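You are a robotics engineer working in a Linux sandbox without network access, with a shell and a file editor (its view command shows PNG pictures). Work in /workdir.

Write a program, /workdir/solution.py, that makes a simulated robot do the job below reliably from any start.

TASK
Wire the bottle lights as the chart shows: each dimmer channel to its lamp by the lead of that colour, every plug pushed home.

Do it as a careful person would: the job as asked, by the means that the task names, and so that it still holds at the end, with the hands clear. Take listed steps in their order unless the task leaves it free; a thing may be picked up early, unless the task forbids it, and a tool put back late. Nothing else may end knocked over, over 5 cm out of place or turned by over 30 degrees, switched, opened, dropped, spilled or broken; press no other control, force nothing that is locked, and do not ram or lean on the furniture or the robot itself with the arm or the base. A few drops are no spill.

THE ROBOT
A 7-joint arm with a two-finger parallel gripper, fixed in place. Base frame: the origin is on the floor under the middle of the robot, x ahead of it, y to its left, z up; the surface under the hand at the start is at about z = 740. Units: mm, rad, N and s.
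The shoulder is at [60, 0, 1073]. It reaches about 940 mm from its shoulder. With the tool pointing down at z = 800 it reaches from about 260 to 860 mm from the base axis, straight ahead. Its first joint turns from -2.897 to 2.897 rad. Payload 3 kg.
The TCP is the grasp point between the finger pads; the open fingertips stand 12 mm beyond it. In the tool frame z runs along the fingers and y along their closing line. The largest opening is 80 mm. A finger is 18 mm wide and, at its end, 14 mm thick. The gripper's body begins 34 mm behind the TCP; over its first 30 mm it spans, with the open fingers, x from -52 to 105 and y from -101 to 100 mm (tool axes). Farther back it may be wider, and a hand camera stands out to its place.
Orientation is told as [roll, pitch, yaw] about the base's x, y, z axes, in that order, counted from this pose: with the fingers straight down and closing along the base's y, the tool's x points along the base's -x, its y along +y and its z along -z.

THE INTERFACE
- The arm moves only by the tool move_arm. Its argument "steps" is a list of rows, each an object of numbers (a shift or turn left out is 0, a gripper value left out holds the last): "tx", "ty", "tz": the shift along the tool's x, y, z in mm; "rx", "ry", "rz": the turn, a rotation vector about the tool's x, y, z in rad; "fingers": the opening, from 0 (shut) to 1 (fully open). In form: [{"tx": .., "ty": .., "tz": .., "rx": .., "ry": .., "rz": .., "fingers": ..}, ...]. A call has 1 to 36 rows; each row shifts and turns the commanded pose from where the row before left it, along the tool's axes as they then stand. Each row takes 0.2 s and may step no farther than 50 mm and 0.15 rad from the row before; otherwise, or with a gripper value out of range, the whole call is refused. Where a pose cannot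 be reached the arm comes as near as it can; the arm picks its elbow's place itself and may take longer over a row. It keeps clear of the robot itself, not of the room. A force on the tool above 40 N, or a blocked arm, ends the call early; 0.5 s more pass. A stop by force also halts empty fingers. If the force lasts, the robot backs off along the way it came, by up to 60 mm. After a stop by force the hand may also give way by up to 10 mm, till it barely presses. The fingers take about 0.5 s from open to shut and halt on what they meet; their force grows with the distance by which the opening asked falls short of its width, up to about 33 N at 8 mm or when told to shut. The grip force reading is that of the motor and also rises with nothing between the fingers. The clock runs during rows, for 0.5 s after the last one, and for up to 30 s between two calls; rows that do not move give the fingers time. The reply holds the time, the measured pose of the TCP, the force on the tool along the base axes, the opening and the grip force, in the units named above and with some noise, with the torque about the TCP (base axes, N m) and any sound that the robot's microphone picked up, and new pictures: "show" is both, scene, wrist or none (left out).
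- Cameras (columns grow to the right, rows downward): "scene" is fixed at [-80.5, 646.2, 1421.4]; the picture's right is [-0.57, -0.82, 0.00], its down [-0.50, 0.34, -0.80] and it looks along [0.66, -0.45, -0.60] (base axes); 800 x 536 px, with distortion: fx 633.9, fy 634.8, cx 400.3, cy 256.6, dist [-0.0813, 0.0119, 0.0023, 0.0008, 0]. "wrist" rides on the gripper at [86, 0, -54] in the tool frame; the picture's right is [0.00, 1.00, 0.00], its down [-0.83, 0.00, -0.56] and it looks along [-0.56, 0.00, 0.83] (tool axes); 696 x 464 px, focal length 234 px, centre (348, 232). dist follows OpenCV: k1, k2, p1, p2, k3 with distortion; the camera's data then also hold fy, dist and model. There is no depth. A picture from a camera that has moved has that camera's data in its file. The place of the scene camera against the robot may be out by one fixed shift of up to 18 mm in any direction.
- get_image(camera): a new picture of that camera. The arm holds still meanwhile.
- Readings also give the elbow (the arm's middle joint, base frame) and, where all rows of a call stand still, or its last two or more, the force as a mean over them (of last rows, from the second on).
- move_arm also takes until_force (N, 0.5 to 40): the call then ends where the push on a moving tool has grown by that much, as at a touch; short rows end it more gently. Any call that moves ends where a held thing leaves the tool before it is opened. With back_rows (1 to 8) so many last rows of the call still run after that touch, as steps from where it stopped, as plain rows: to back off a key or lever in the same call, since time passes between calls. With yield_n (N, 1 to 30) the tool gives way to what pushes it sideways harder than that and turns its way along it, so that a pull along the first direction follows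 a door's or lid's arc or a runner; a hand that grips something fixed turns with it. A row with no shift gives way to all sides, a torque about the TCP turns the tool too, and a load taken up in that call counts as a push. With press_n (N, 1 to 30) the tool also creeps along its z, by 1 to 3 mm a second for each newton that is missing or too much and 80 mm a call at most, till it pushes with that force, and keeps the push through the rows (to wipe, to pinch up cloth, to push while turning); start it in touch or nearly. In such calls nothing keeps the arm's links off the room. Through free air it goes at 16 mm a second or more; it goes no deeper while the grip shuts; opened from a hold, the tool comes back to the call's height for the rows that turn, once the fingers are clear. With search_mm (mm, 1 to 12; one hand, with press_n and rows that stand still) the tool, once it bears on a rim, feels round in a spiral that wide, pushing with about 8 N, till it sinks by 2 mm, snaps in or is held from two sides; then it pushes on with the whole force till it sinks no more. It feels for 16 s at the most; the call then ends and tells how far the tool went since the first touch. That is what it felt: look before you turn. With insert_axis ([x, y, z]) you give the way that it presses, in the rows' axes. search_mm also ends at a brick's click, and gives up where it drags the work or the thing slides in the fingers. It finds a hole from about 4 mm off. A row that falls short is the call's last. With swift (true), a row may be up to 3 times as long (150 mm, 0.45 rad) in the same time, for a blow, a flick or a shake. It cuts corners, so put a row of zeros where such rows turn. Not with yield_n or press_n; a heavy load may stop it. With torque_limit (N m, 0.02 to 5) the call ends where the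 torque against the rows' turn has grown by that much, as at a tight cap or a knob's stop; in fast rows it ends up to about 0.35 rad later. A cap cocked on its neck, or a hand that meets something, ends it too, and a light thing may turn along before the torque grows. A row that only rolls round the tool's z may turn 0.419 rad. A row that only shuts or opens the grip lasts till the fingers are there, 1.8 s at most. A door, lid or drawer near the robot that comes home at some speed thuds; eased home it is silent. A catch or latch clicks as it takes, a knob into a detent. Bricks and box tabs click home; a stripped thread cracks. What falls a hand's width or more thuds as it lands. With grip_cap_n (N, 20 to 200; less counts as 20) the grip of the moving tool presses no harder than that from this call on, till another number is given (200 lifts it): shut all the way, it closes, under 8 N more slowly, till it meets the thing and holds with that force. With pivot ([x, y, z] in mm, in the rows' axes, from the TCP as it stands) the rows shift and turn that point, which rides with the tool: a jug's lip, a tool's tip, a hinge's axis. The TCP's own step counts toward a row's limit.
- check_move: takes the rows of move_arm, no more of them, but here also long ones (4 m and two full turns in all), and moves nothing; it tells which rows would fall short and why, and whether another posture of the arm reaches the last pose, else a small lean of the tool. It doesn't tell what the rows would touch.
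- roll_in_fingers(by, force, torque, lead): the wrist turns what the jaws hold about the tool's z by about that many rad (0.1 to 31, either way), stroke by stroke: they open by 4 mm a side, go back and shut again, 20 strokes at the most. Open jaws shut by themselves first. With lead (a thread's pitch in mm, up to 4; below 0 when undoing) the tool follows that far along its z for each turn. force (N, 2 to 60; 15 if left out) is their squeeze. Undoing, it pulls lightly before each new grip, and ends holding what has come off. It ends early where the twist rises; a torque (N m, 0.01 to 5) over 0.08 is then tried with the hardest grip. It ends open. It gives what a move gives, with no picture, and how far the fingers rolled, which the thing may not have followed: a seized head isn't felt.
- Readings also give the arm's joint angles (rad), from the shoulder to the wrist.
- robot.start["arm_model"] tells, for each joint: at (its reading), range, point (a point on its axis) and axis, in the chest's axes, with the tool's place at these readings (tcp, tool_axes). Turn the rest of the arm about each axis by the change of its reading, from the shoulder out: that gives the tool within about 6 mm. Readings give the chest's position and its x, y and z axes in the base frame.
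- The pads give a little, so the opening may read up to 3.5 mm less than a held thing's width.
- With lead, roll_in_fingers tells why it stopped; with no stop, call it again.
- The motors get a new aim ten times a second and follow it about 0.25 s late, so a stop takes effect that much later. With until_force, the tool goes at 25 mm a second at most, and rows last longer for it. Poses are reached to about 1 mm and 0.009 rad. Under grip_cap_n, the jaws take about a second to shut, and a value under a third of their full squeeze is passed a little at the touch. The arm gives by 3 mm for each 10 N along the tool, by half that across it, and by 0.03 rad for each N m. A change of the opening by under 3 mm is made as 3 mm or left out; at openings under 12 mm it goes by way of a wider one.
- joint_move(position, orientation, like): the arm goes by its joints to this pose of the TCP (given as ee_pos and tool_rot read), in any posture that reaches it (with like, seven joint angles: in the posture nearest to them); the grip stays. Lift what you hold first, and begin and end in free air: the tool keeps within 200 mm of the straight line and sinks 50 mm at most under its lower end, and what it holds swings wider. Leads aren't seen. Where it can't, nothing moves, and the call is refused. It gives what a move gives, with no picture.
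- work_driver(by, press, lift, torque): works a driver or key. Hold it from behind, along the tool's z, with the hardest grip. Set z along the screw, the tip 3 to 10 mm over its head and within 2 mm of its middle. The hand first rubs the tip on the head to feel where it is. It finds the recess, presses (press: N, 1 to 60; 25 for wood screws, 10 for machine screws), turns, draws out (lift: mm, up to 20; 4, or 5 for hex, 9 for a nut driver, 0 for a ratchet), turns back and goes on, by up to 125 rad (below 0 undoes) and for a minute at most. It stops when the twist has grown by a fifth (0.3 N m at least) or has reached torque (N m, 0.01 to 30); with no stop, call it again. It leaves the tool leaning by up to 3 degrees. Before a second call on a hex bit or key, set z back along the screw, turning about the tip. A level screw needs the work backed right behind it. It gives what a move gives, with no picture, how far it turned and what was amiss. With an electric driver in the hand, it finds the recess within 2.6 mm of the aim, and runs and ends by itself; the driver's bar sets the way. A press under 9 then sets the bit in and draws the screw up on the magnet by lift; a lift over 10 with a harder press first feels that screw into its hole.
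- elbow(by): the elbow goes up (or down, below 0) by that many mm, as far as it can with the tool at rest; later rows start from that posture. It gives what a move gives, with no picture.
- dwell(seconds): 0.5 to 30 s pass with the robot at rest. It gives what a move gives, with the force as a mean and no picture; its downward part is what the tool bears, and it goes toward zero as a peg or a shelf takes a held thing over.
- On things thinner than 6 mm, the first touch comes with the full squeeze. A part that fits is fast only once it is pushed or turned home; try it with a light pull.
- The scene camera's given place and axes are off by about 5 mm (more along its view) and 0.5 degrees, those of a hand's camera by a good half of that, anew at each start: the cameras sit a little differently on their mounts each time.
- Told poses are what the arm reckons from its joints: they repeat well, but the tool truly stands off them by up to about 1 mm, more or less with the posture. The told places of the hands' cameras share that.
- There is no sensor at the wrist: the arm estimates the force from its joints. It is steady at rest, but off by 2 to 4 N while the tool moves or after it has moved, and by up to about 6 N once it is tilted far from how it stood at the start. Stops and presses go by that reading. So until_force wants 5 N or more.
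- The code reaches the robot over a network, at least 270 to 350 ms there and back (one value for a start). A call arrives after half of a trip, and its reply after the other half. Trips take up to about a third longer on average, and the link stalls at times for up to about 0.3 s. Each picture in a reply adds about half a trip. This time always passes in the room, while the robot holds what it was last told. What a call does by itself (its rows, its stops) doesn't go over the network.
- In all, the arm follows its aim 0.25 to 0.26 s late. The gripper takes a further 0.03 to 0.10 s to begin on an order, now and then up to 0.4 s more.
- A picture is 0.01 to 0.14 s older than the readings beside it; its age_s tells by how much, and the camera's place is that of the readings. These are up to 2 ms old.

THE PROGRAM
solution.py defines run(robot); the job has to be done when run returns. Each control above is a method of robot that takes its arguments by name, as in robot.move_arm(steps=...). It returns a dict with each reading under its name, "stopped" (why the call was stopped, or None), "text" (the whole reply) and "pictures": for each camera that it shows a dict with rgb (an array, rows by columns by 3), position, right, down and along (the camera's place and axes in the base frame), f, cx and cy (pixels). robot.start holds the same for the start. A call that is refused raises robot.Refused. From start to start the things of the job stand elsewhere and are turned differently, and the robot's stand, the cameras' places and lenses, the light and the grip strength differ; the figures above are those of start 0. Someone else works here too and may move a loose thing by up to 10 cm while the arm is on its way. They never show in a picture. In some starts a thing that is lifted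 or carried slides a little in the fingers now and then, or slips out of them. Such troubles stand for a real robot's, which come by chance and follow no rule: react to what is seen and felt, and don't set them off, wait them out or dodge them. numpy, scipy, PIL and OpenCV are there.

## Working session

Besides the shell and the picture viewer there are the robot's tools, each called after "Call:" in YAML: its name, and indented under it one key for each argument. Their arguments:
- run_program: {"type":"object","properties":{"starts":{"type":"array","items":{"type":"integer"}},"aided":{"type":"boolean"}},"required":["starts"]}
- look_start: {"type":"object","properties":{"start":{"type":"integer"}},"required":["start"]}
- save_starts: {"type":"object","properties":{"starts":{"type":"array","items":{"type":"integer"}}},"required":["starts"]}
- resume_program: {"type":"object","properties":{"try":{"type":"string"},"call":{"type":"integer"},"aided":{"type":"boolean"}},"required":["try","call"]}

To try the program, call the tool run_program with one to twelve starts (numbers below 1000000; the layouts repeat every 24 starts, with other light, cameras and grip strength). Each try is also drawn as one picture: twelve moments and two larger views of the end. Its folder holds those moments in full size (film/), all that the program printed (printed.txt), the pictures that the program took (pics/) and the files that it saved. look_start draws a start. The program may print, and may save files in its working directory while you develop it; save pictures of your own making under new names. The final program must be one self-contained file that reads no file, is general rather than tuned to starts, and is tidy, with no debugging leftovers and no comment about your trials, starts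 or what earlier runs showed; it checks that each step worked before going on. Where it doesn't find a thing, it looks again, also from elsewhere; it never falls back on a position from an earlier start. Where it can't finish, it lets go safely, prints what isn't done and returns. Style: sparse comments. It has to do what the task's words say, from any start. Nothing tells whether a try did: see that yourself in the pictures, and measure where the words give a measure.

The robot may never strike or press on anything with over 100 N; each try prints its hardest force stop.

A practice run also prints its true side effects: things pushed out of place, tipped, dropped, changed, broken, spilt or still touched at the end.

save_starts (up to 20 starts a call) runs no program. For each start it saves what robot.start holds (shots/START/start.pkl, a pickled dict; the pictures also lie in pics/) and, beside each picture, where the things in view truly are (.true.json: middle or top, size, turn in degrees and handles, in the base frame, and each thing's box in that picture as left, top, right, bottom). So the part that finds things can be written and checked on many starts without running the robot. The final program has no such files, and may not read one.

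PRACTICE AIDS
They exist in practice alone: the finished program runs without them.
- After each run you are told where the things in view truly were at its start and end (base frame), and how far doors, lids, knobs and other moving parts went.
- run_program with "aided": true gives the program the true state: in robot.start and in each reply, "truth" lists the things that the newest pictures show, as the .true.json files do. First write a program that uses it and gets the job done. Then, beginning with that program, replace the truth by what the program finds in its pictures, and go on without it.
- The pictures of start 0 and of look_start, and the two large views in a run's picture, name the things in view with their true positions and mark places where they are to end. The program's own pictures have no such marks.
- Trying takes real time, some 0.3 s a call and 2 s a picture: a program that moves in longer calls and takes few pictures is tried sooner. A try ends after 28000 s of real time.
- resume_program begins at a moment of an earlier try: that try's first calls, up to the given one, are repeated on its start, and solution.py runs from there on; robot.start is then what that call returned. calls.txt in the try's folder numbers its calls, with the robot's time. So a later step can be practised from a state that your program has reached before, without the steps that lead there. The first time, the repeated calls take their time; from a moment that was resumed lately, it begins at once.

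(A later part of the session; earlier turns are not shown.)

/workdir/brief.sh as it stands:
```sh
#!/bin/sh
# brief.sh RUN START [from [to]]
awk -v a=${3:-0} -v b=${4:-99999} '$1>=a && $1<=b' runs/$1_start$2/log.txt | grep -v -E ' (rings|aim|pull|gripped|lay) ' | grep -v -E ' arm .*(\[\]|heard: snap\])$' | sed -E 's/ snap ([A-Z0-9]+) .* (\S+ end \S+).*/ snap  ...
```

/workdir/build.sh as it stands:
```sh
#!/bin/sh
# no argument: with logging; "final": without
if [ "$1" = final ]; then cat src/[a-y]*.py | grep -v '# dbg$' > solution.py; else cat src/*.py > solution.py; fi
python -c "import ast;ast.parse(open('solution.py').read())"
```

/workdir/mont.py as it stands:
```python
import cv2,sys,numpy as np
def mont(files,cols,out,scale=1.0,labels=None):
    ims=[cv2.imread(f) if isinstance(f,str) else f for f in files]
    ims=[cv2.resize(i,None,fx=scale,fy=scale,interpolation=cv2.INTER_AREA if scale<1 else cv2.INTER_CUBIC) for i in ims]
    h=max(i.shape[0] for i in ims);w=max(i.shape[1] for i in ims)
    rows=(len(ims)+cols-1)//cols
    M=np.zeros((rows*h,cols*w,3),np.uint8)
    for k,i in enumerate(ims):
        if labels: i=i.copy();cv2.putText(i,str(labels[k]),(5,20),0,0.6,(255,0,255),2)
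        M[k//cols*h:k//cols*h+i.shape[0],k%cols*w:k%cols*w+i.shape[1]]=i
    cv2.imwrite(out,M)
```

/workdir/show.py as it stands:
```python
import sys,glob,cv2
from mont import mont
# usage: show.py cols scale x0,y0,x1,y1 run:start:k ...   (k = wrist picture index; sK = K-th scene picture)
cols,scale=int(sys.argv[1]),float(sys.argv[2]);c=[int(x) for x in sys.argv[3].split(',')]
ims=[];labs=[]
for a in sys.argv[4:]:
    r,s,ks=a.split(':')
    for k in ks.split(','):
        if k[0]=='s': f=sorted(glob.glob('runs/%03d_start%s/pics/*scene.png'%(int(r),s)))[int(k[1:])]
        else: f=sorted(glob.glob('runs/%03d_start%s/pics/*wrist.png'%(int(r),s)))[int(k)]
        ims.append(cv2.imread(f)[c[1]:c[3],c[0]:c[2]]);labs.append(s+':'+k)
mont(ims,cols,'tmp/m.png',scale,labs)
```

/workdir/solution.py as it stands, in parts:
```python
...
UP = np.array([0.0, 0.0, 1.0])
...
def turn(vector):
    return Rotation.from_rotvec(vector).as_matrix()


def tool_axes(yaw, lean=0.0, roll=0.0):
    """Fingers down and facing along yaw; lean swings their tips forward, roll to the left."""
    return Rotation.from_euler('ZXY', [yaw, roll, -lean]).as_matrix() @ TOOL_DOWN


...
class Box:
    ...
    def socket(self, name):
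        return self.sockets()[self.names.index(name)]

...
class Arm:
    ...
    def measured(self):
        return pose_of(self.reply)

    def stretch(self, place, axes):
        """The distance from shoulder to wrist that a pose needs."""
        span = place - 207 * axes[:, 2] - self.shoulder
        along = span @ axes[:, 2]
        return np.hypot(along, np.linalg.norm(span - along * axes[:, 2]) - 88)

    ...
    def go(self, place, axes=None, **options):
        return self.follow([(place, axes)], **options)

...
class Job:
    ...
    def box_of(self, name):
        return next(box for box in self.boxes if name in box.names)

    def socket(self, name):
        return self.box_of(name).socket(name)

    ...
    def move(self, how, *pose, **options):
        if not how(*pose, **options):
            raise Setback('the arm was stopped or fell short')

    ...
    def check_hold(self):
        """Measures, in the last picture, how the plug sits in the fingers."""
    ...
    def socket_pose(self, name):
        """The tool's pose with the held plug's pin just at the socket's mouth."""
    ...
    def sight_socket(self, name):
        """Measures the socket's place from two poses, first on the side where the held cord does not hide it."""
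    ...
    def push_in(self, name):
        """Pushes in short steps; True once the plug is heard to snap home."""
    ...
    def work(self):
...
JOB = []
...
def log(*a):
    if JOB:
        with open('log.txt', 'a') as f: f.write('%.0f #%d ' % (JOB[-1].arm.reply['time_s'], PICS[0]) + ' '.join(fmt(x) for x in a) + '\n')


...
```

View /workdir/runs/015_start69/film.png

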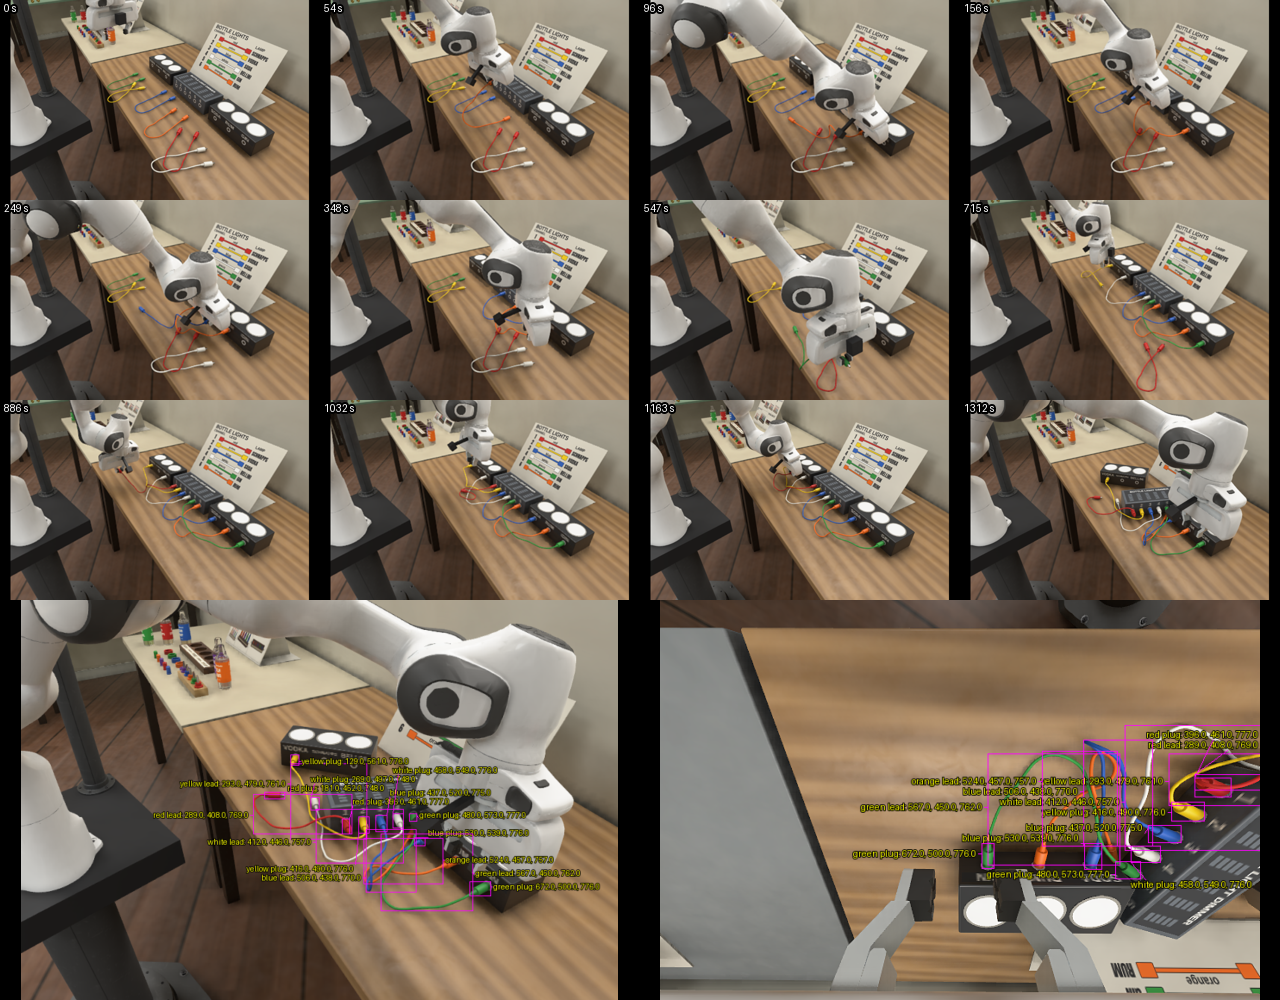

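```bash
cd /workdir; W=190 ./brief.sh 015 69 | grep -v -E ' (elbow|unwind|hold|box|move|survey) ' | tail -62
```

```text
20 #7 row [353.67 600.62 776.00] 1.31 [-3.48 -3.38 0.71] [5.49 -0.98 -4.59]
40 #14 grasp orange [-94.68 -36.13] 747.60 pitch 0.59 match 0.98 0.99 cost 0.00 gap 28 [0.00 0.26 0.00]
109 #17 snap RUM 8.7:10 end 8.7:12
136 #24 grasp orange [-203.39 -44.22] 747.16 pitch 0.42 match 0.92 0.97 cost 0.00 gap 28 [0.00 0.26 0.00]
174 #27 snap 6 7.8:9 end 7.8:12
196 #34 grasp blue [-57.91 105.78] 746.91 pitch -0.19 match 0.98 0.99 cost 0.00 gap 28 [0.00 0.25 0.00]
264 #37 snap SODA 10.2:10 end 10.2:12
291 #44 grasp blue [-208.86 36.87] 747.57 pitch -1.38 match 0.96 0.97 cost 0.00 gap 28 [-0.00 0.23 0.00]
328 #47 snap 3 7.3:9 end 7.8:9
352 #54 grasp white [-146.75 -326.09] 748.44 pitch -1.24 match 0.96 0.99 cost 0.00 gap 28 [0.00 0.23 -0.00]
418 #57 snap 4 6.9:6 end 7.4:7
444 #64 grasp white [-182.94 136.62] 748.61 pitch -1.69 match 0.95 0.97 cost 0.00 gap 28 [0.00 0.22 0.00]
481 #67 snap BELLINI 7.0:8 end 7.9:8
507 #74 grasp green [-96.94 266.92] 747.21 pitch -0.97 match 0.96 0.98 cost 0.00 gap 28 [-0.00 0.23 0.00]
576 #77 snap GIN 8.1:9 end 8.6:9
598 #84 grasp green [-201.39 -106.95] 747.53 pitch -1.69 match 0.96 0.99 cost 0.00 gap 28 [-0.00 0.22 -0.00]
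636 #87 snap 5 8.0:10 end 8.3:12
659 #94 grasp yellow [-154.73 237.63] 748.60 pitch 3.76 match 0.97 0.97 cost 0.00 gap 28 [0.00 0.32 0.00]
696 #97 snap VODKA 8.0:7 end 8.9:7
720 #104 grasp yellow [-126.19 217.69] 748.18 pitch -0.92 match 0.97 0.96 cost 0.00 gap 28 [0.00 0.23 0.00]
759 #107 snap 2 7.8:9 end 8.3:10
780 #114 grasp red [-122.29 -259.98] 747.61 pitch -0.99 match 0.89 0.98 cost 0.00 gap 28 [-0.00 0.23 0.00]
851 #117 snap 1 8.5:10 end 9.3:10
876 #124 grasp red [-204.27 303.58] 748.40 pitch -2.46 match 0.93 0.97 cost 0.00 gap 28 [0.00 0.21 0.00]
901 #127 SETBACK red the plug has turned in the fingers
935 #132 tug red 1.50 [-180.90 96.32] -70.87 to [-248.52 78.24] [-0.00 0.05 0.00]
945 #133 arm [213.28 450.71 752.43] [213.60 451.80 755.00] [0.60 -0.60 3.70] 17.90 [stopped in row 4: the force on the tool changed by as much as was asked
980 #140 SETBACK red no room for the hand
1000 #145 tug red 1.50 [-217.40 94.14] -88.31 to [-149.78 112.23] [-0.00 0.05 0.00]
1037 #150 unplug red
1051 #150 arm [256.41 586.55 783.30] [257.00 586.60 783.20] [-1.80 0.50 0.10] 13.80 [heard: pop]
1110 #153 snap 1 9.4:10 end 9.6:12
1137 #160 grasp red [-213.36 258.40] 753.71 pitch -28.90 match 0.98 0.99 cost 0.00 gap 28 [0.00 -0.28 0.00]
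1163 #163 SETBACK red the plug has turned in the fingers
1197 #168 arm [677.52 379.44 935.00] [673.00 380.80 930.60] [-9.20 2.60 -6.10] 28.10 [heard: pop, pop]
1197 #168 unplug red
1209 #168 SETBACK red the fingers did not close on the plug alone
1226 #172 SEEK [VODKA SCHNAPPS BELLINI] [0.00 0.00 0.00]
1237 #175 grasp red [-146.18 -361.52] 753.64 pitch -28.67 match 0.95 0.98 cost 0.00 gap 28 [6.28 -0.27 0.00]
1274 #175 arm [107.34 591.24 839.90] [125.70 584.30 839.70] [4.00 -2.50 -0.20] 13.60 [stopped in row 20: the force on the tool changed by as much as was asked
1275 #175 held back [2.20 -0.50 0.60] 13.60
1277 #175 arm [107.34 591.24 839.90] [113.30 588.60 839.60] [4.50 -4.00 0.50] 13.60 [stopped in row 1: the force on the tool changed by as much as was asked
1278 #175 held back [3.90 -3.40 2.00] 13.60
1278 #175 SETBACK red the lead is caught or has slipped out
1311 #180 SEEK [VODKA SCHNAPPS BELLINI] [82.43 -57.36 0.00]
```

```bash
cd /workdir && awk '$1>=870 && $1<=905 || $1>=1130 && $1<=1200' runs/015_start69/log.txt | grep -v rings | cut -c1-210; awk '$1>=1160 && $1<=1198' runs/015_start69/joints.txt | cut -c1-120; python show.py 3 0.9 0,0,696,464 15:69:160,162,163,164,166,167
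```

```text
876 #124 grasp red [-204.27 303.58] 748.40 pitch -2.46 match 0.93 0.97 cost 0.00 gap 28 [0.00 0.21 0.00]
883 #124 gripped 13.90 [0.22 1.25 -0.50] [-0.30 -1.00 0.30]
897 #126 box SCHNAPPS [-0.18 0.05] 0.17
901 #127 hold red 0.89 [-2.39 -0.67 7.59] shift [-0.96 -0.67 0.01] pitch -2.81 0.41 gap 13.80
901 #127 SETBACK red the plug has turned in the fingers
1137 #160 grasp red [-213.36 258.40] 753.71 pitch -28.90 match 0.98 0.99 cost 0.00 gap 28 [0.00 -0.28 0.00]
1144 #160 gripped 13.60 [-0.40 -1.81 -0.91] [-1.40 -0.10 -1.70]
1159 #162 box SCHNAPPS [-0.08 0.05] 0.17
1163 #163 hold red 0.79 [-6.80 -0.82 3.43] shift [-1.10 -0.82 -1.79] pitch -10.24 -0.27 gap 13.60
1163 #163 SETBACK red the plug has turned in the fingers
1197 #168 arm [677.52 379.44 935.00] [673.00 380.80 930.60] [-9.20 2.60 -6.10] 28.10 [heard: pop, pop]
1197 #168 survey red:[] 5
1197 #168 unplug red
1161 #162 [1.71 0.60 -0.17 2.08 0.13 0.23 0.14] [91.30 625.00 803.20] [1.32 0.24 -0.00]
1163 #163 [1.69 0.66 -0.15 2.05 0.13 0.20 0.14] [92.20 626.40 778.20] [1.32 0.24 -0.00]
1167 #163 [1.74 0.53 -0.21 2.09 0.14 0.30 0.13] [92.00 627.30 838.40] [1.32 0.24 -0.00]
1174 #163 [1.58 0.23 -0.16 2.62 0.14 0.05 -0.02] [147.80 468.20 839.20] [1.31 0.24 0.00]
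1178 #163 [1.44 0.48 -0.02 2.55 0.16 -0.14 -0.04] [148.00 468.30 760.90] [1.31 0.24 -0.00]
1180 #163 [1.44 0.48 -0.02 2.55 0.16 -0.14 -0.04] [148.00 468.20 760.80] [1.31 0.24 -0.00]
1184 #163 [1.58 0.23 -0.16 2.62 0.13 0.05 -0.01] [147.70 467.50 838.80] [1.31 0.24 -0.00]
1186 #163 [1.66 -0.06 -0.28 2.63 -0.11 0.32 0.16] [147.70 467.70 933.70] [1.31 0.25 -0.00]
1188 #164 [1.89 0.33 -0.17 1.98 0.13 0.98 0.33] [-38.20 569.40 932.90] [1.31 -0.15 -0.00]
1190 #165 [1.68 0.10 -0.27 2.31 0.05 0.89 0.07] [135.80 481.20 933.50] [1.31 -0.15 -0.00]
1192 #166 [1.47 0.33 -0.40 2.00 0.11 0.98 -0.30] [327.60 502.50 934.00] [1.31 -0.15 0.00]
1195 #167 [1.24 0.35 -0.51 2.00 0.11 0.96 -0.63] [482.80 389.60 933.40] [1.31 -0.15 0.00]
1197 #168 [0.89 0.82 -0.46 1.25 0.25 1.25 -0.87] [673.00 380.80 930.60] [1.31 -0.15 0.02]
```

View /workdir/tmp/m.png

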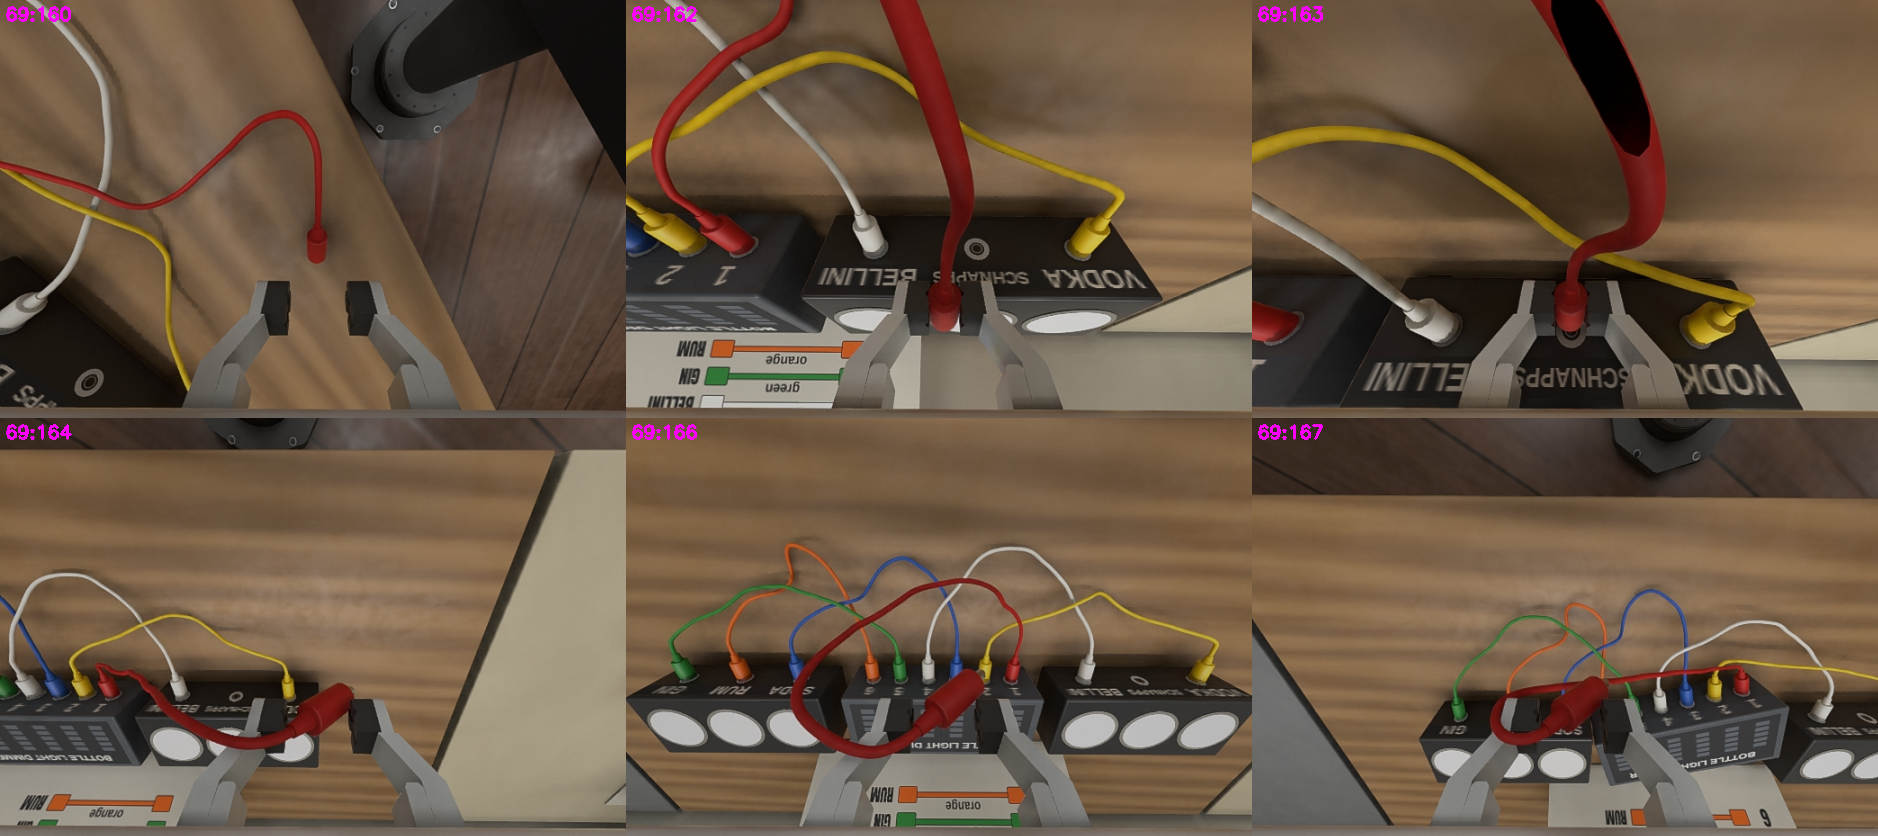

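```bash
cd /workdir && for s in 60 62 63 65 70; do echo == $s; W=150 ./brief.sh 015 $s | grep -E -B1 ' (SETBACK|nosnap|tug|unplug|wedge\?|CAME) ' | grep -v -E ' survey |^--'; done; echo; grep -h hold runs/015_start*/log.txt | awk '$5<0.95' | cut -c1-120
```

```text
== 60
821 #111 tug yellow 1.50 [-175.23 202.37] -4.04 to [-203.72 308.62] [0.00 0.05 0.00]
== 62
262 #41 tug red 1.50 [-216.03 225.07] 142.62 to [-187.47 118.85] [-0.00 0.05 0.00]
306 #46 SETBACK red the plug is not in sight
323 #51 unplug red
== 63
573 #81 SETBACK white the plug is not in sight
589 #86 unplug white
684 #93 SETBACK white the plug is not in sight
774 #104 hold green 0.99 shift [-0.14 0.50 -0.48] pitch 5.84 5.60 gap 13.70
786 #104 nosnap GIN -1.8:-1 0.2:0 1.0:1 2.0:2 2.8:5 3.4:10 3.7:14 4.1:16
788 #104 wedge? 6.78
804 #107 hold green 0.99 shift [0.21 -0.05 0.33] pitch 4.97 5.50 gap 13.70
822 #107 nosnap GIN -0.9:0 0.4:1 1.7:2 2.7:4 3.2:8 3.2:12 3.7:14 4.9:15 5.9:16 7.8:16 8.5:17 10.3:15 11.0:17 12.7:17
824 #107 wedge? 5.61
842 #110 hold green 0.99 shift [0.35 0.15 0.26] pitch 4.36 5.41 gap 13.70
853 #110 nosnap GIN -1.1:1 0.8:1 1.7:2 3.2:3 3.4:7 3.6:10 3.8:14 4.3:16
855 #110 wedge? 4.99
1122 #147 SETBACK white the plug is not in sight
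1137 #152 unplug white
== 65
624 #91 tug red 1.50 [-144.75 -204.52] 8.36 to [-253.83 -190.30] [-0.00 0.05 -0.00]
== 70
708 #97 hold blue 0.79 shift [0.49 0.45 2.67] pitch 13.78 0.26 gap 13.70
708 #97 SETBACK blue the plug has turned in the fingers

901 #127 hold red 0.89 [-2.39 -0.67 7.59] shift [-0.96 -0.67 0.01] pitch -2.81 0.41 gap 13.80
1163 #163 hold red 0.79 [-6.80 -0.82 3.43] shift [-1.10 -0.82 -1.79] pitch -10.24 -0.27 gap 13.60
708 #97 hold blue 0.79 [0.29 0.45 12.71] shift [0.49 0.45 2.67] pitch 13.78 0.26 gap 13.70
```

```bash
cd /workdir && W=180 ./brief.sh 015 66 | grep -v -E ' (elbow|unwind|survey) ' | awk '$1>800' | head -64
```

```text
811 #107 snap 6 6.0:10 end 7.3:10
827 #111 move green GIN 15.27 True
833 #114 grasp green [-164.18 271.55] 747.71 pitch -1.79 match 0.96 0.99 cost 0.00 gap 28 [-0.00 0.30 0.00]
885 #116 box GIN [-0.82 0.17] -0.06
889 #117 hold green 0.99 shift [-0.07 -0.85 -0.55] pitch 3.38 2.57 gap 13.60
906 #117 nosnap GIN -1.3:-0 -0.4:0 1.3:1 2.6:2 3.1:5 3.7:9 4.2:13 4.9:14 5.6:15 7.4:14 9.1:13 10.5:13 11.1:15 12.4:16
908 #117 wedge? 3.00
920 #119 box GIN [2.45 -1.68] -0.02
924 #120 hold green 0.98 shift [0.28 -0.44 0.13] pitch 6.71 6.02 gap 13.60
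940 #120 nosnap GIN -1.6:-0 0.4:-1 1.8:0 2.5:3 3.3:3 3.6:9 3.9:11 4.3:14 6.3:13 7.5:17 9.1:15 10.2:16 13.4:9
942 #120 wedge? 4.21
955 #122 box GIN [1.26 -0.92] 0.00
959 #123 hold green 0.98 shift [0.28 0.12 0.16] pitch 6.95 7.22 gap 13.30
976 #123 nosnap GIN -0.8:-0 0.1:-1 2.1:-0 2.5:2 3.4:4 3.6:9 3.8:13 6.3:11 6.4:13 8.1:14 8.9:15 10.9:14 12.2:12
978 #123 wedge? 1.40
991 #125 box GIN [8.50 -3.13] 0.14
995 #126 hold green 0.98 shift [0.18 -0.11 0.02] pitch 9.32 7.86 gap 13.30
1009 #126 nosnap GIN -1.4:2 0.3:1 0.7:5 0.9:7 2.8:6 4.2:9 4.7:10 5.0:13 7.3:10 8.9:10 9.8:11
1011 #126 wedge? 4.17
1024 #128 box GIN [6.31 -2.23] 0.24
1028 #129 hold green 0.99 shift [0.26 0.35 0.24] pitch 11.11 12.25 gap 13.30
1046 #129 nosnap GIN -2.1:-1 -0.3:-1 0.6:-0 1.4:1 2.6:1 2.6:6 2.7:9 3.9:11 5.8:11 7.0:9 8.1:11 10.3:11 11.0:11 12.5:10
1048 #129 wedge? 1.59
1062 #131 box GIN [8.52 -1.08] 0.37
1062 #131 SETBACK green the plug sits too crooked in the fingers to reach its socket
1095 #136 move green GIN 0.00 False
1105 #139 grasp green [-170.74 -311.82] 749.62 pitch -13.38 match 0.96 0.98 cost 0.00 gap 28 [0.00 0.09 0.00]
1116 #139 SETBACK green the plug sits too crooked in the fingers to reach its socket
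1140 #143 move green GIN 0.00 False
1149 #146 grasp green [-168.23 -314.47] 749.30 pitch -13.11 match 0.97 0.98 cost 0.00 gap 28 [0.00 0.10 0.00]
1159 #146 SETBACK green the plug sits too crooked in the fingers to reach its socket
1187 #151 move green GIN 0.00 False
1196 #154 grasp green [-187.90 -301.53] 749.54 pitch -12.32 match 0.97 0.98 cost 0.00 gap 28 [-0.00 0.11 0.00]
1207 #154 SETBACK green the plug sits too crooked in the fingers to reach its socket
1231 #158 move green 5 0.00 False
1239 #161 grasp green [-189.73 -138.29] 747.85 pitch -0.89 match 0.97 0.98 cost 0.00 gap 28 [-0.00 0.23 0.00]
1261 #163 box 5 [-0.20 -0.17] -0.10
1264 #164 hold green 0.99 shift [-0.30 -1.30 -0.13] pitch 1.02 0.08 gap 13.30
1278 #164 snap 5 8.0:5 end 8.7:8
1294 #168 move green GIN 0.00 False
1304 #171 grasp green [-158.44 -255.12] 748.76 pitch -7.43 match 0.96 0.99 cost 0.00 gap 28 [0.00 0.20 0.00]
1314 #171 SETBACK green the plug sits too crooked in the fingers to reach its socket
1345 #176 move green GIN 0.00 False
1353 #179 grasp green [-184.82 -144.76] 748.99 pitch -7.68 match 0.97 0.98 cost 0.00 gap 28 [-0.00 0.20 0.00]
1363 #179 SETBACK green the plug sits too crooked in the fingers to reach its socket
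1393 #183 move green GIN 0.00 False
1401 #186 grasp green [-183.88 -88.15] 748.83 pitch -6.64 match 0.98 0.99 cost 0.00 gap 28 [0.00 0.21 0.00]
1411 #186 arm [424.20 433.73 816.33] [423.90 433.30 795.00] [0.50 -0.60 -1.00] 13.90 [stopped in row 2: the force on the tool changed by as much as was asked
1412 #186 held back [2.30 3.40 -4.80] 13.90
1415 #186 SETBACK green the lead is caught
1440 #191 move green GIN 40.00 False
1448 #194 grasp green [-185.43 -87.68] 749.10 pitch -6.95 match 0.97 0.99 cost 40.00 gap 28 [0.00 0.21 0.00]
1458 #194 SETBACK green the plug sits too crooked in the fingers to reach its socket
1487 #198 move green GIN 40.00 False
1495 #201 grasp green [-185.59 -90.17] 748.89 pitch -6.45 match 0.97 0.98 cost 40.00 gap 28 [0.00 0.22 0.00]
1506 #201 SETBACK green the plug sits too crooked in the fingers to reach its socket
```

```bash
cd /workdir && grep -h -E ' (aim|snap) GIN' runs/015_start*/log.txt runs/012_start*/log.txt | grep -A1 'aim' | sed -E 's/ snap GIN .* end/ snap end/' | awk '$3=="aim" && $8>670 {print; getline; if ($3=="snap") print "      ", $0; else if ($3=="aim" && $8>670) print}' | cut -c1-130; echo; awk '$1>=760 && $1<=900' runs/015_start63/log.txt | grep -E ' (rings|box|hold|snap|elbow)' | cut -c1-200; python show.py 4 2.4 268,240,428,400 15:63:104,107,110,113 15:66:117,120,123,126
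```

```text
732 #97 aim GIN [-0.00 0.22 -0.06] 685.53 [-0.09 0.21 0.09]
       743 #97 snap end 8.8:11 off -0.13 -0.21 F 1.37 1.80
777 #104 aim GIN [-0.00 0.42 -0.12] 687.33 [0.13 -0.03 -0.24]
807 #107 aim GIN [-0.00 0.43 -0.10] 688.30 [0.81 0.43 -0.49]
844 #110 aim GIN [0.00 0.43 -0.18] 688.14 [0.97 0.09 0.49]
875 #113 aim GIN [0.00 0.45 -0.16] 688.31 [0.08 0.17 0.20]
567 #77 aim GIN [-0.00 0.21 -0.04] 686.18 [0.18 -0.86 0.53]
       577 #77 snap end 8.4:10 off -0.40 0.63 F 2.51 2.70
410 #57 aim GIN [-0.00 0.24 0.00] 670.54 [-0.45 -0.26 0.39]
       420 #57 snap end 8.6:9 off 0.25 0.09 F 5.26 3.80
891 #117 aim GIN [0.00 0.40 -0.06] 686.47 [0.75 -0.51 0.52]
927 #120 aim GIN [0.00 0.43 -0.06] 686.78 [0.63 0.47 0.58]
962 #123 aim GIN [0.00 0.43 -0.08] 686.79 [1.16 0.45 0.05]
998 #126 aim GIN [0.00 0.44 -0.18] 686.16 [1.14 0.18 0.96]
1031 #129 aim GIN [-0.00 0.50 -0.20] 686.39 [-0.01 -0.36 0.42]
420 #57 aim GIN [0.00 0.19 0.00] 676.94 [0.45 0.18 -0.15]
795 #104 aim GIN [-0.00 0.23 -0.04] 686.77 [-0.31 -0.23 -0.37]
       805 #104 snap end 9.1:9 off -0.12 -0.37 F 3.37 1.50
908 #113 aim GIN [-0.00 0.39 -0.14] 687.32 [-0.36 -0.03 0.14]
       920 #113 snap end 9.6:16 off -0.27 -0.16 F 7.68 2.50
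671 #84 aim GIN [0.00 0.20 -0.06] 685.35 [0.09 -0.13 -0.25]
       684 #84 snap end 9.5:10 off -0.27 -0.35 F 2.57 2.00
486 #64 aim GIN [-0.00 0.18 0.00] 678.02 [-0.37 0.05 0.73]
       496 #64 snap end 9.0:11 off -0.13 0.13 F 3.42 2.30
488 #64 aim GIN [-0.00 0.15 -0.00] 674.22 [0.13 0.67 -0.55]
       498 #64 snap end 9.5:8 off -0.47 -0.45 F 0.56 1.50
648 #84 aim GIN [0.00 0.14 0.00] 679.46 [0.48 0.00 -0.40]
       657 #84 snap end 6.0:12 off 0.04 0.80 F 6.42 1.80

766 #101 elbow [0.11 1.00 0.57 1.50 -0.48 0.40 -0.56] [0.48 0.89 0.15 1.52 0.29 0.37 -1.03] [0.01 0.08 0.18]
770 #103 rings 4 0.37
770 #103 box GIN [-0.41 0.14] -0.11
774 #104 hold green 0.99 [0.45 0.50 8.42] shift [-0.14 0.50 -0.48] pitch 5.84 5.60 gap 13.70
800 #106 rings 3 0.26
800 #106 box GIN [-0.18 -0.21] -0.03
804 #107 hold green 0.99 [0.66 0.44 8.75] shift [0.21 -0.05 0.33] pitch 4.97 5.50 gap 13.70
837 #109 rings 3 0.10
837 #109 box GIN [4.89 -2.28] 1.44
842 #110 hold green 0.99 [1.01 0.59 9.01] shift [0.35 0.15 0.26] pitch 4.36 5.41 gap 13.70
868 #112 rings 3 0.09
868 #112 box GIN [0.12 -0.05] 1.58
872 #113 hold green 0.99 [1.55 0.52 9.12] shift [0.54 -0.07 0.11] pitch 5.60 4.38 gap 13.70
887 #113 arm [745.05 508.68 784.21] [745.70 504.30 783.60] [-9.60 -16.50 0.40] 13.70 [heard: snap]
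888 #113 snap GIN -1.4:1 0.1:1 0.8:3 1.5:6 3.4:5 4.3:6 4.6:10 4.8:14 5.5:17 7.1:19 8.9:18 10.4:18 end 11.3:17 off -1.01 0.90 F 5.37 0.50
```

View /workdir/tmp/m.png

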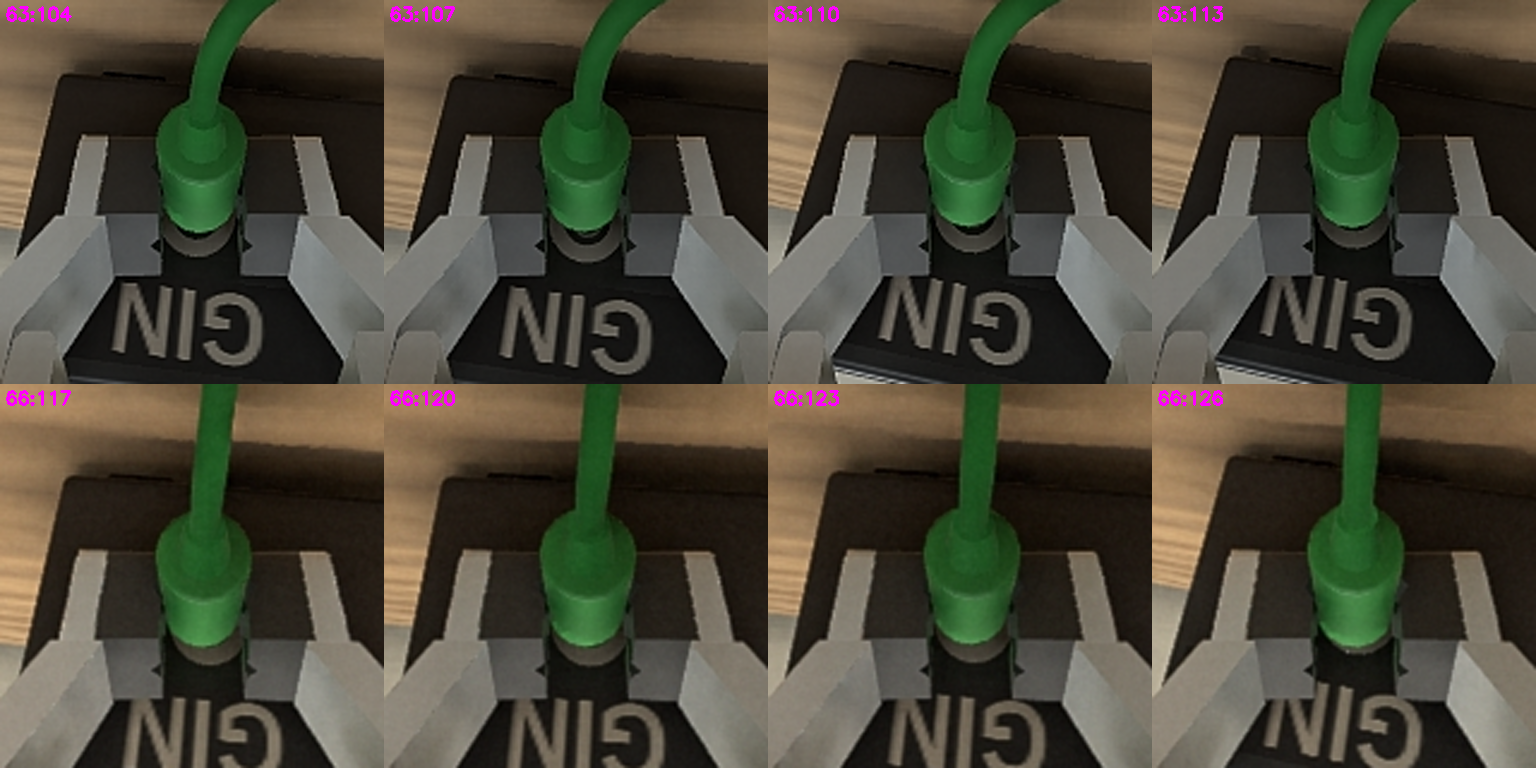

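```bash
cd /workdir && sh build.sh && cat > ex4.py <<'EOF'


class Trial(Job):
    def plug_in(self, name):
        arm, box = self.arm, self.box_of(name)
        cases = [(0, 0, 0, 0)] + [(p, 0, 0, 0) for p in (2, -2, 4, -4, 6, -6, 9, -9)] + [(0, 0, 0, u) for u in (1.5, -1.5, 2.5, -2.5, 3.5, -3.5)] + [(0, 0, l, 0) for l in (1.5, -1.5, 2.5, -2.5, 3.5, -3.5)] + [(0, y, 0, 0) for y in (3, -3, 6, -6)]
        for dp, dy, left, up in cases:
            self.sight_socket(name)
            place, axes = self.socket_pose(name)
            self.move(arm.go, place - 14 * box.ahead + 25 * UP, axes, step=12)
            self.move(arm.go, place - 12 * box.ahead, axes, until_force=10, look=True)
            self.tries[self.held.colour] = 8
            self.check_hold()
            p, a = arm.measured(); mid = p + a @ self.held.middle
            for t in arm.reply.get('truth', []):
                if t['name'] == self.held.colour + ' plug' and np.linalg.norm(mid - t['centre']) < 15:
                    e = mid - t['centre']; log('TRUE', e @ box.ahead, e @ box.left, e[2], t.get('size'))
            place, axes = self.socket_pose(name)
            R = turn(np.radians(dy) * UP) @ turn(-np.radians(dp) * box.left)
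            place = box.socket(name) + R @ (place - box.socket(name)); axes = R @ axes
            place = place - 3 * box.ahead + left * box.left + up * UP
            self.move(arm.go, place, axes, step=4)
            self.move(arm.go, arm.place + 0.7 * (place - arm.measured()[0]))
            log('CASE', dp, dy, left, up)
            self.push_in(name)
            arm.go(place - 11 * box.ahead, step=1.5, loaded=True)
            log('out', arm.force @ box.ahead, arm.heard)
        for lean in (0.3,):
            for d in range(690, 726, 4):
                ax = tool_axes(0, lean); p = np.array([700., 0, 850])
                while arm.stretch(p, ax) < d: p[0] += 0.5
                arm.REACH = 800
                rows = [r for r, _, _ in arm.rows([(p, ax)], 400)]
                log('REACH', d, self.robot.check_move(steps=rows)['text'][:150].replace('\n', '|'))
        raise SystemExit


def run(robot):
    job = Trial(robot)
    JOB.append(job)
    try: job.work()
    except SystemExit: pass
EOF
cat ex4.py >> solution.py
```

```text
(no output)
```

Call:
run_program:
  starts: [70,65]
  aided: true

```text
start 70: the program ran to its end; ended at 2088 s after 1109 calls; force stops 2, the hardest at 40 N; side effects: none; picture: runs/016_start70/film.png
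truly, at the start (base frame, mm): red lead middle [565.0, 9.0, 744.0]; red plug middle [654.0, 76.0, 747.0], turned -70.0 degrees; red plug middle [676.0, 15.0, 747.0], turned -71.0 degrees; yellow lead middle [393.0, 334.0, 743.0]; yellow plug middle [477.0, 408.0, 747.0], turned -66.0 degrees; yellow plug middle [504.0, 347.0, 747.0], turned -66.0 degrees; blue lead middle [499.0, 246.0, 743.0]; blue plug middle [575.0, 328.0, 747.0], turned -60.0 degrees; blue plug middle [608.0, 271.0, 747.0], turned -60.0 degrees; white lead middle [632.0, -2.0, 743.0]; white plug middle [720.0, 67.0, 747.0], turned -69.0 degrees; white plug middle [744.0, 6.0, 747.0], turned -69.0 degrees; green lead middle [366.0, 473.0, 743.0]; green plug middle [427.0, 567.0, 747.0], turned -50.0 degrees; green plug middle [469.0, 517.0, 747.0], turned -50.0 degrees; orange lead middle [491.0, 156.0, 743.0]
truly, at the end (base frame, mm): red lead middle [424.0, 322.0, 750.0]; red plug middle [373.0, 474.0, 748.0], turned 3.0 degrees; red plug middle [567.0, 312.0, 776.0], turned -56.0 degrees; yellow lead middle [466.0, 265.0, 752.0]; yellow plug middle [485.0, 396.0, 748.0], turned -27.0 degrees; yellow plug middle [587.0, 282.0, 776.0], turned -54.0 degrees; blue lead middle [492.0, 45.0, 742.0]; blue plug middle [532.0, 177.0, 748.0], turned -37.0 degrees; blue plug middle [608.0, 37.0, 751.0], turned -56.0 degrees; white lead middle [518.0, 225.0, 759.0]; white plug middle [633.0, 225.0, 776.0], turned -53.0 degrees; white plug middle [406.0, 292.0, 748.0], turned -140.0 degrees; green lead middle [632.0, -89.0, 727.0]; green plug middle [573.0, -132.0, 586.0], turned -161.0 degrees; orange lead middle [629.0, 19.0, 749.0]; orange plug middle [555.0, 136.0, 748.0], turned 9.0 degrees

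start 65: the program ran to its end; ended at 841 s after 505 calls; force stops 0; side effects: bl orange lead b is still touched; picture: runs/016_start65/film.png
truly, at the start (base frame, mm): red lead middle [516.0, 320.0, 743.0]; red plug middle [498.0, 430.0, 747.0], turned -8.0 degrees; red plug middle [563.0, 421.0, 747.0], turned -8.0 degrees; yellow lead middle [170.0, 369.0, 743.0]; yellow plug middle [142.0, 477.0, 747.0], turned -2.0 degrees; yellow plug middle [207.0, 474.0, 747.0], turned -2.0 degrees; blue lead middle [286.0, 424.0, 743.0]; blue plug middle [259.0, 532.0, 747.0], turned -3.0 degrees; blue plug middle [325.0, 528.0, 747.0], turned -3.0 degrees; white lead middle [660.0, 211.0, 741.0]; white plug middle [595.0, 301.0, 747.0], turned 18.0 degrees; white plug middle [657.0, 322.0, 747.0], turned 18.0 degrees; green lead middle [123.0, 477.0, 743.0]; green plug middle [118.0, 561.0, 747.0], turned 15.0 degrees; green plug middle [182.0, 577.0, 747.0], turned 15.0 degrees; orange lead middle [375.0, 372.0, 743.0]
truly, at the end (base frame, mm): red lead middle [516.0, 320.0, 743.0]; red plug middle [498.0, 430.0, 747.0], turned -8.0 degrees; red plug middle [564.0, 421.0, 748.0], turned -8.0 degrees; yellow lead middle [170.0, 369.0, 743.0]; yellow plug middle [142.0, 477.0, 747.0], turned -2.0 degrees; yellow plug middle [207.0, 474.0, 747.0], turned -2.0 degrees; blue lead middle [286.0, 424.0, 743.0]; white lead middle [661.0, 210.0, 742.0]; white plug middle [595.0, 300.0, 748.0], turned 19.0 degrees; white plug middle [658.0, 322.0, 748.0], turned 18.0 degrees; green lead middle [123.0, 477.0, 743.0]; green plug middle [118.0, 561.0, 747.0], turned 15.0 degrees; orange lead middle [539.0, 345.0, 750.0]; orange plug middle [391.0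, 381.0, 748.0], turned 66.0 degrees; orange plug middle [623.0, 462.0, 776.0], turned -22.0 degrees; mixer bottle plinth middle [650.0, 544.0, 776.0], turned -17.0 degrees
```

```bash
cd /workdir && sh build.sh; for s in 65 70; do echo == $s; grep -E ' (CASE|snap|nosnap|box|out|REACH|TRUE|SETBACK) ' runs/016_start$s/log.txt | head -135 | python -c "
import sys,re
b='';o=[]
for l in sys.stdin:
    t=l.split()
    if t[2]=='box': b=' '.join(t[4:])
    elif t[2]=='TRUE': tr=' '.join(t[3:6])
    elif t[2]=='CASE': print('\n'+' '.join(t[3:]).ljust(14),'box',b.ljust(20),'true',tr.ljust(17),end=' ')
    elif t[2] in('snap','nosnap'):
        x=[y for y in t[4:t.index('end') if 'end' in t else None] if int(y.split(':')[1])>=4]
        print(t[2],' '.join(x[:9]),end=' ')
    elif t[2]=='out': print('out',*t[3:],end='')
    else: print('\n'+l.strip()[:170],end='')
"; done
```

```text
== 65
== 70

0 0 0 0        box [-0.55 0.57] 0.21    true -0.36 2.35 0.22   snap 3.6:4 4.2:6 5.1:8 5.7:10 7.5:10 9.2:9 out -0.55 heard: pop
2 0 0 0        box [0.00 0.14] 0.21     true -0.85 2.05 -0.53  snap 3.5:6 4.3:7 5.5:9 6.9:9 8.7:10 out -0.54 heard: pop
-2 0 0 0       box [-0.34 0.01] 0.19    true -0.74 2.56 -0.57  snap 4.6:6 4.9:8 5.6:8 6.7:10 8.5:9 9.8:10 out -0.21 heard: pop
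4 0 0 0        box [-0.24 0.30] 0.40    true -0.38 2.20 -0.07  nosnap 3.1:4 3.6:7 4.2:11 4.3:12 4.9:16 out -0.59
-4 0 0 0       box [0.36 -0.17] 0.23    true -0.45 2.40 -0.35  snap 4.4:6 5.0:8 5.9:12 6.7:13 7.7:13 9.0:14 out -0.25 heard: pop
6 0 0 0        box [0.30 0.23] 0.09     true -0.82 2.19 0.29   nosnap 1.9:6 2.2:9 3.0:13 3.5:17 3.6:18 4.2:19 5.3:20 6.8:20 8.7:20 out -0.63
-6 0 0 0       box [4.67 1.67] -1.37    true 0.92 2.65 -0.86   nosnap 5.2:7 5.3:11 6.0:14 7.3:13 7.3:17 9.5:14 9.5:19 14.0:13 out 9.65
292 #35 SETBACK yellow the lead is caught or has slipped out
0 0 0 0        box [0.49 -0.47] 3.12    true -0.18 1.80 0.45   snap 2.6:5 2.9:8 3.7:10 4.5:12 6.1:12 7.4:12 out -0.28 heard: pop
2 0 0 0        box [-8.16 -2.71] 5.56   true 0.30 1.28 0.37    nosnap -0.0:4 0.9:5 1.7:7 2.5:10 2.9:13 5.0:12 5.6:15 7.8:13 8.4:13 out -0.04
-2 0 0 0       box [1.11 1.21] 5.42     true 0.59 1.89 0.28    snap 3.1:6 3.7:9 4.8:10 6.2:12 7.6:11 out 11.95
483 #52 SETBACK red the lead is caught or has slipped out
0 0 0 0        box [1.51 -0.22] 10.29   true 0.04 1.81 0.50    snap 1.0:4 1.9:6 2.5:9 3.0:10 4.6:10 6.1:10 out -0.11 heard: pop
2 0 0 0        box [0.12 0.06] 10.25    true -0.02 1.43 0.18   snap 1.0:4 1.4:5 2.1:8 3.5:8 4.7:10 6.5:9 out 0.83 heard: pop
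-2 0 0 0       box [-0.56 -0.20] 10.38  true -0.62 1.92 0.49   snap 1.3:4 2.1:6 3.5:8 4.1:10 5.5:11 7.1:10 out 0.80 heard: pop
4 0 0 0        box [0.44 0.23] 10.38    true -0.37 2.38 -0.15  nosnap 0.3:4 1.4:6 2.1:8 2.4:12 2.7:16 out 1.53
-4 0 0 0       box [-0.15 -0.13] 10.33  true 0.06 1.71 0.75    snap 2.8:6 3.2:9 3.5:11 4.4:15 4.5:16 7.9:13 out 0.96 heard: pop
6 0 0 0        box [-0.81 0.42] 9.97    true -0.67 2.04 0.74   nosnap 0.4:4 0.6:7 0.9:12 1.1:14 1.5:19 out 1.81
-6 0 0 0       box [0.29 -0.15] 9.94    true -0.61 1.97 0.06   snap 2.5:5 2.8:10 3.2:10 3.7:13 4.4:15 6.5:14 8.1:13 out 15.49
771 #80 SETBACK white the lead is caught or has slipped out
0 0 0 0        box [-0.32 -0.09] -0.15  true -0.61 1.97 0.06   snap 1.4:4 2.3:5 3.1:7 4.3:9 5.5:9 6.8:9 out 1.43 heard: pop
2 0 0 0        box [-0.23 -0.16] -0.09  true -0.61 1.97 0.06   snap 1.7:4 2.9:7 3.8:9 5.1:9 6.6:9 out 1.45 heard: pop
-2 0 0 0       box [0.20 0.07] -0.14    true -0.61 1.97 0.06   snap 1.7:4 2.7:6 4.0:6 5.0:8 5.9:8 7.3:9 out 1.41 heard: pop
4 0 0 0        box [-0.05 -0.00] -0.15  true -0.61 1.97 0.06   snap 1.3:5 1.8:8 2.4:10 2.7:14 3.3:16 4.9:18 5.9:18 7.0:20 out 0.91 heard: pop
-4 0 0 0       box [-0.09 0.28] -0.24   true -0.61 1.97 0.06   snap 2.8:6 3.6:9 4.0:12 6.2:11 7.2:11 out 1.43 heard: pop
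6 0 0 0        box [-0.22 -0.12] -0.21  true -0.61 1.97 0.06   nosnap 0.5:7 0.9:11 1.2:15 1.5:16 out 1.69
-6 0 0 0       box [0.08 -0.01] -0.20   true -0.61 1.97 0.06   snap 1.7:4 2.0:6 2.7:10 3.2:12 4.7:13 5.8:13 6.7:14 8.2:14 out 1.45 heard: pop
9 0 0 0        box [0.10 0.01] -0.29    true -0.61 1.97 0.06   nosnap -0.3:5 -0.3:7 -0.2:13 0.2:17 out 1.88
-9 0 0 0       box [-0.18 0.10] -0.24   true -0.61 1.97 0.06   snap 2.7:6 2.8:9 2.8:14 3.7:14 5.3:14 5.5:19 6.8:19 9.2:15 10.3:16 out 10.64
1140 #115 SETBACK orange the lead is caught or has slipped out
1187 #120 SETBACK blue the fingers met something
1229 #126 SETBACK blue the fingers met something
0 0 0 0        box [-0.05 0.13] -1.93   true 1.31 1.10 -0.07   snap 2.1:4 2.7:5 4.4:7 5.0:9 6.9:9 7.5:9 out 1.60 heard: pop
2 0 0 0        box [-0.67 0.16] -2.11   true 1.29 1.56 -0.56   Traceback (most recent call last):
  File "<string>", line 8, in <module>
    elif t[2]=='CASE': print('\n'+' '.join(t[3:]).ljust(14),'box',b.ljust(20),'true',tr.ljust(17),end=' ')
                                                                                     ^^
NameError: name 'tr' is not defined. Did you mean: 't'?
```

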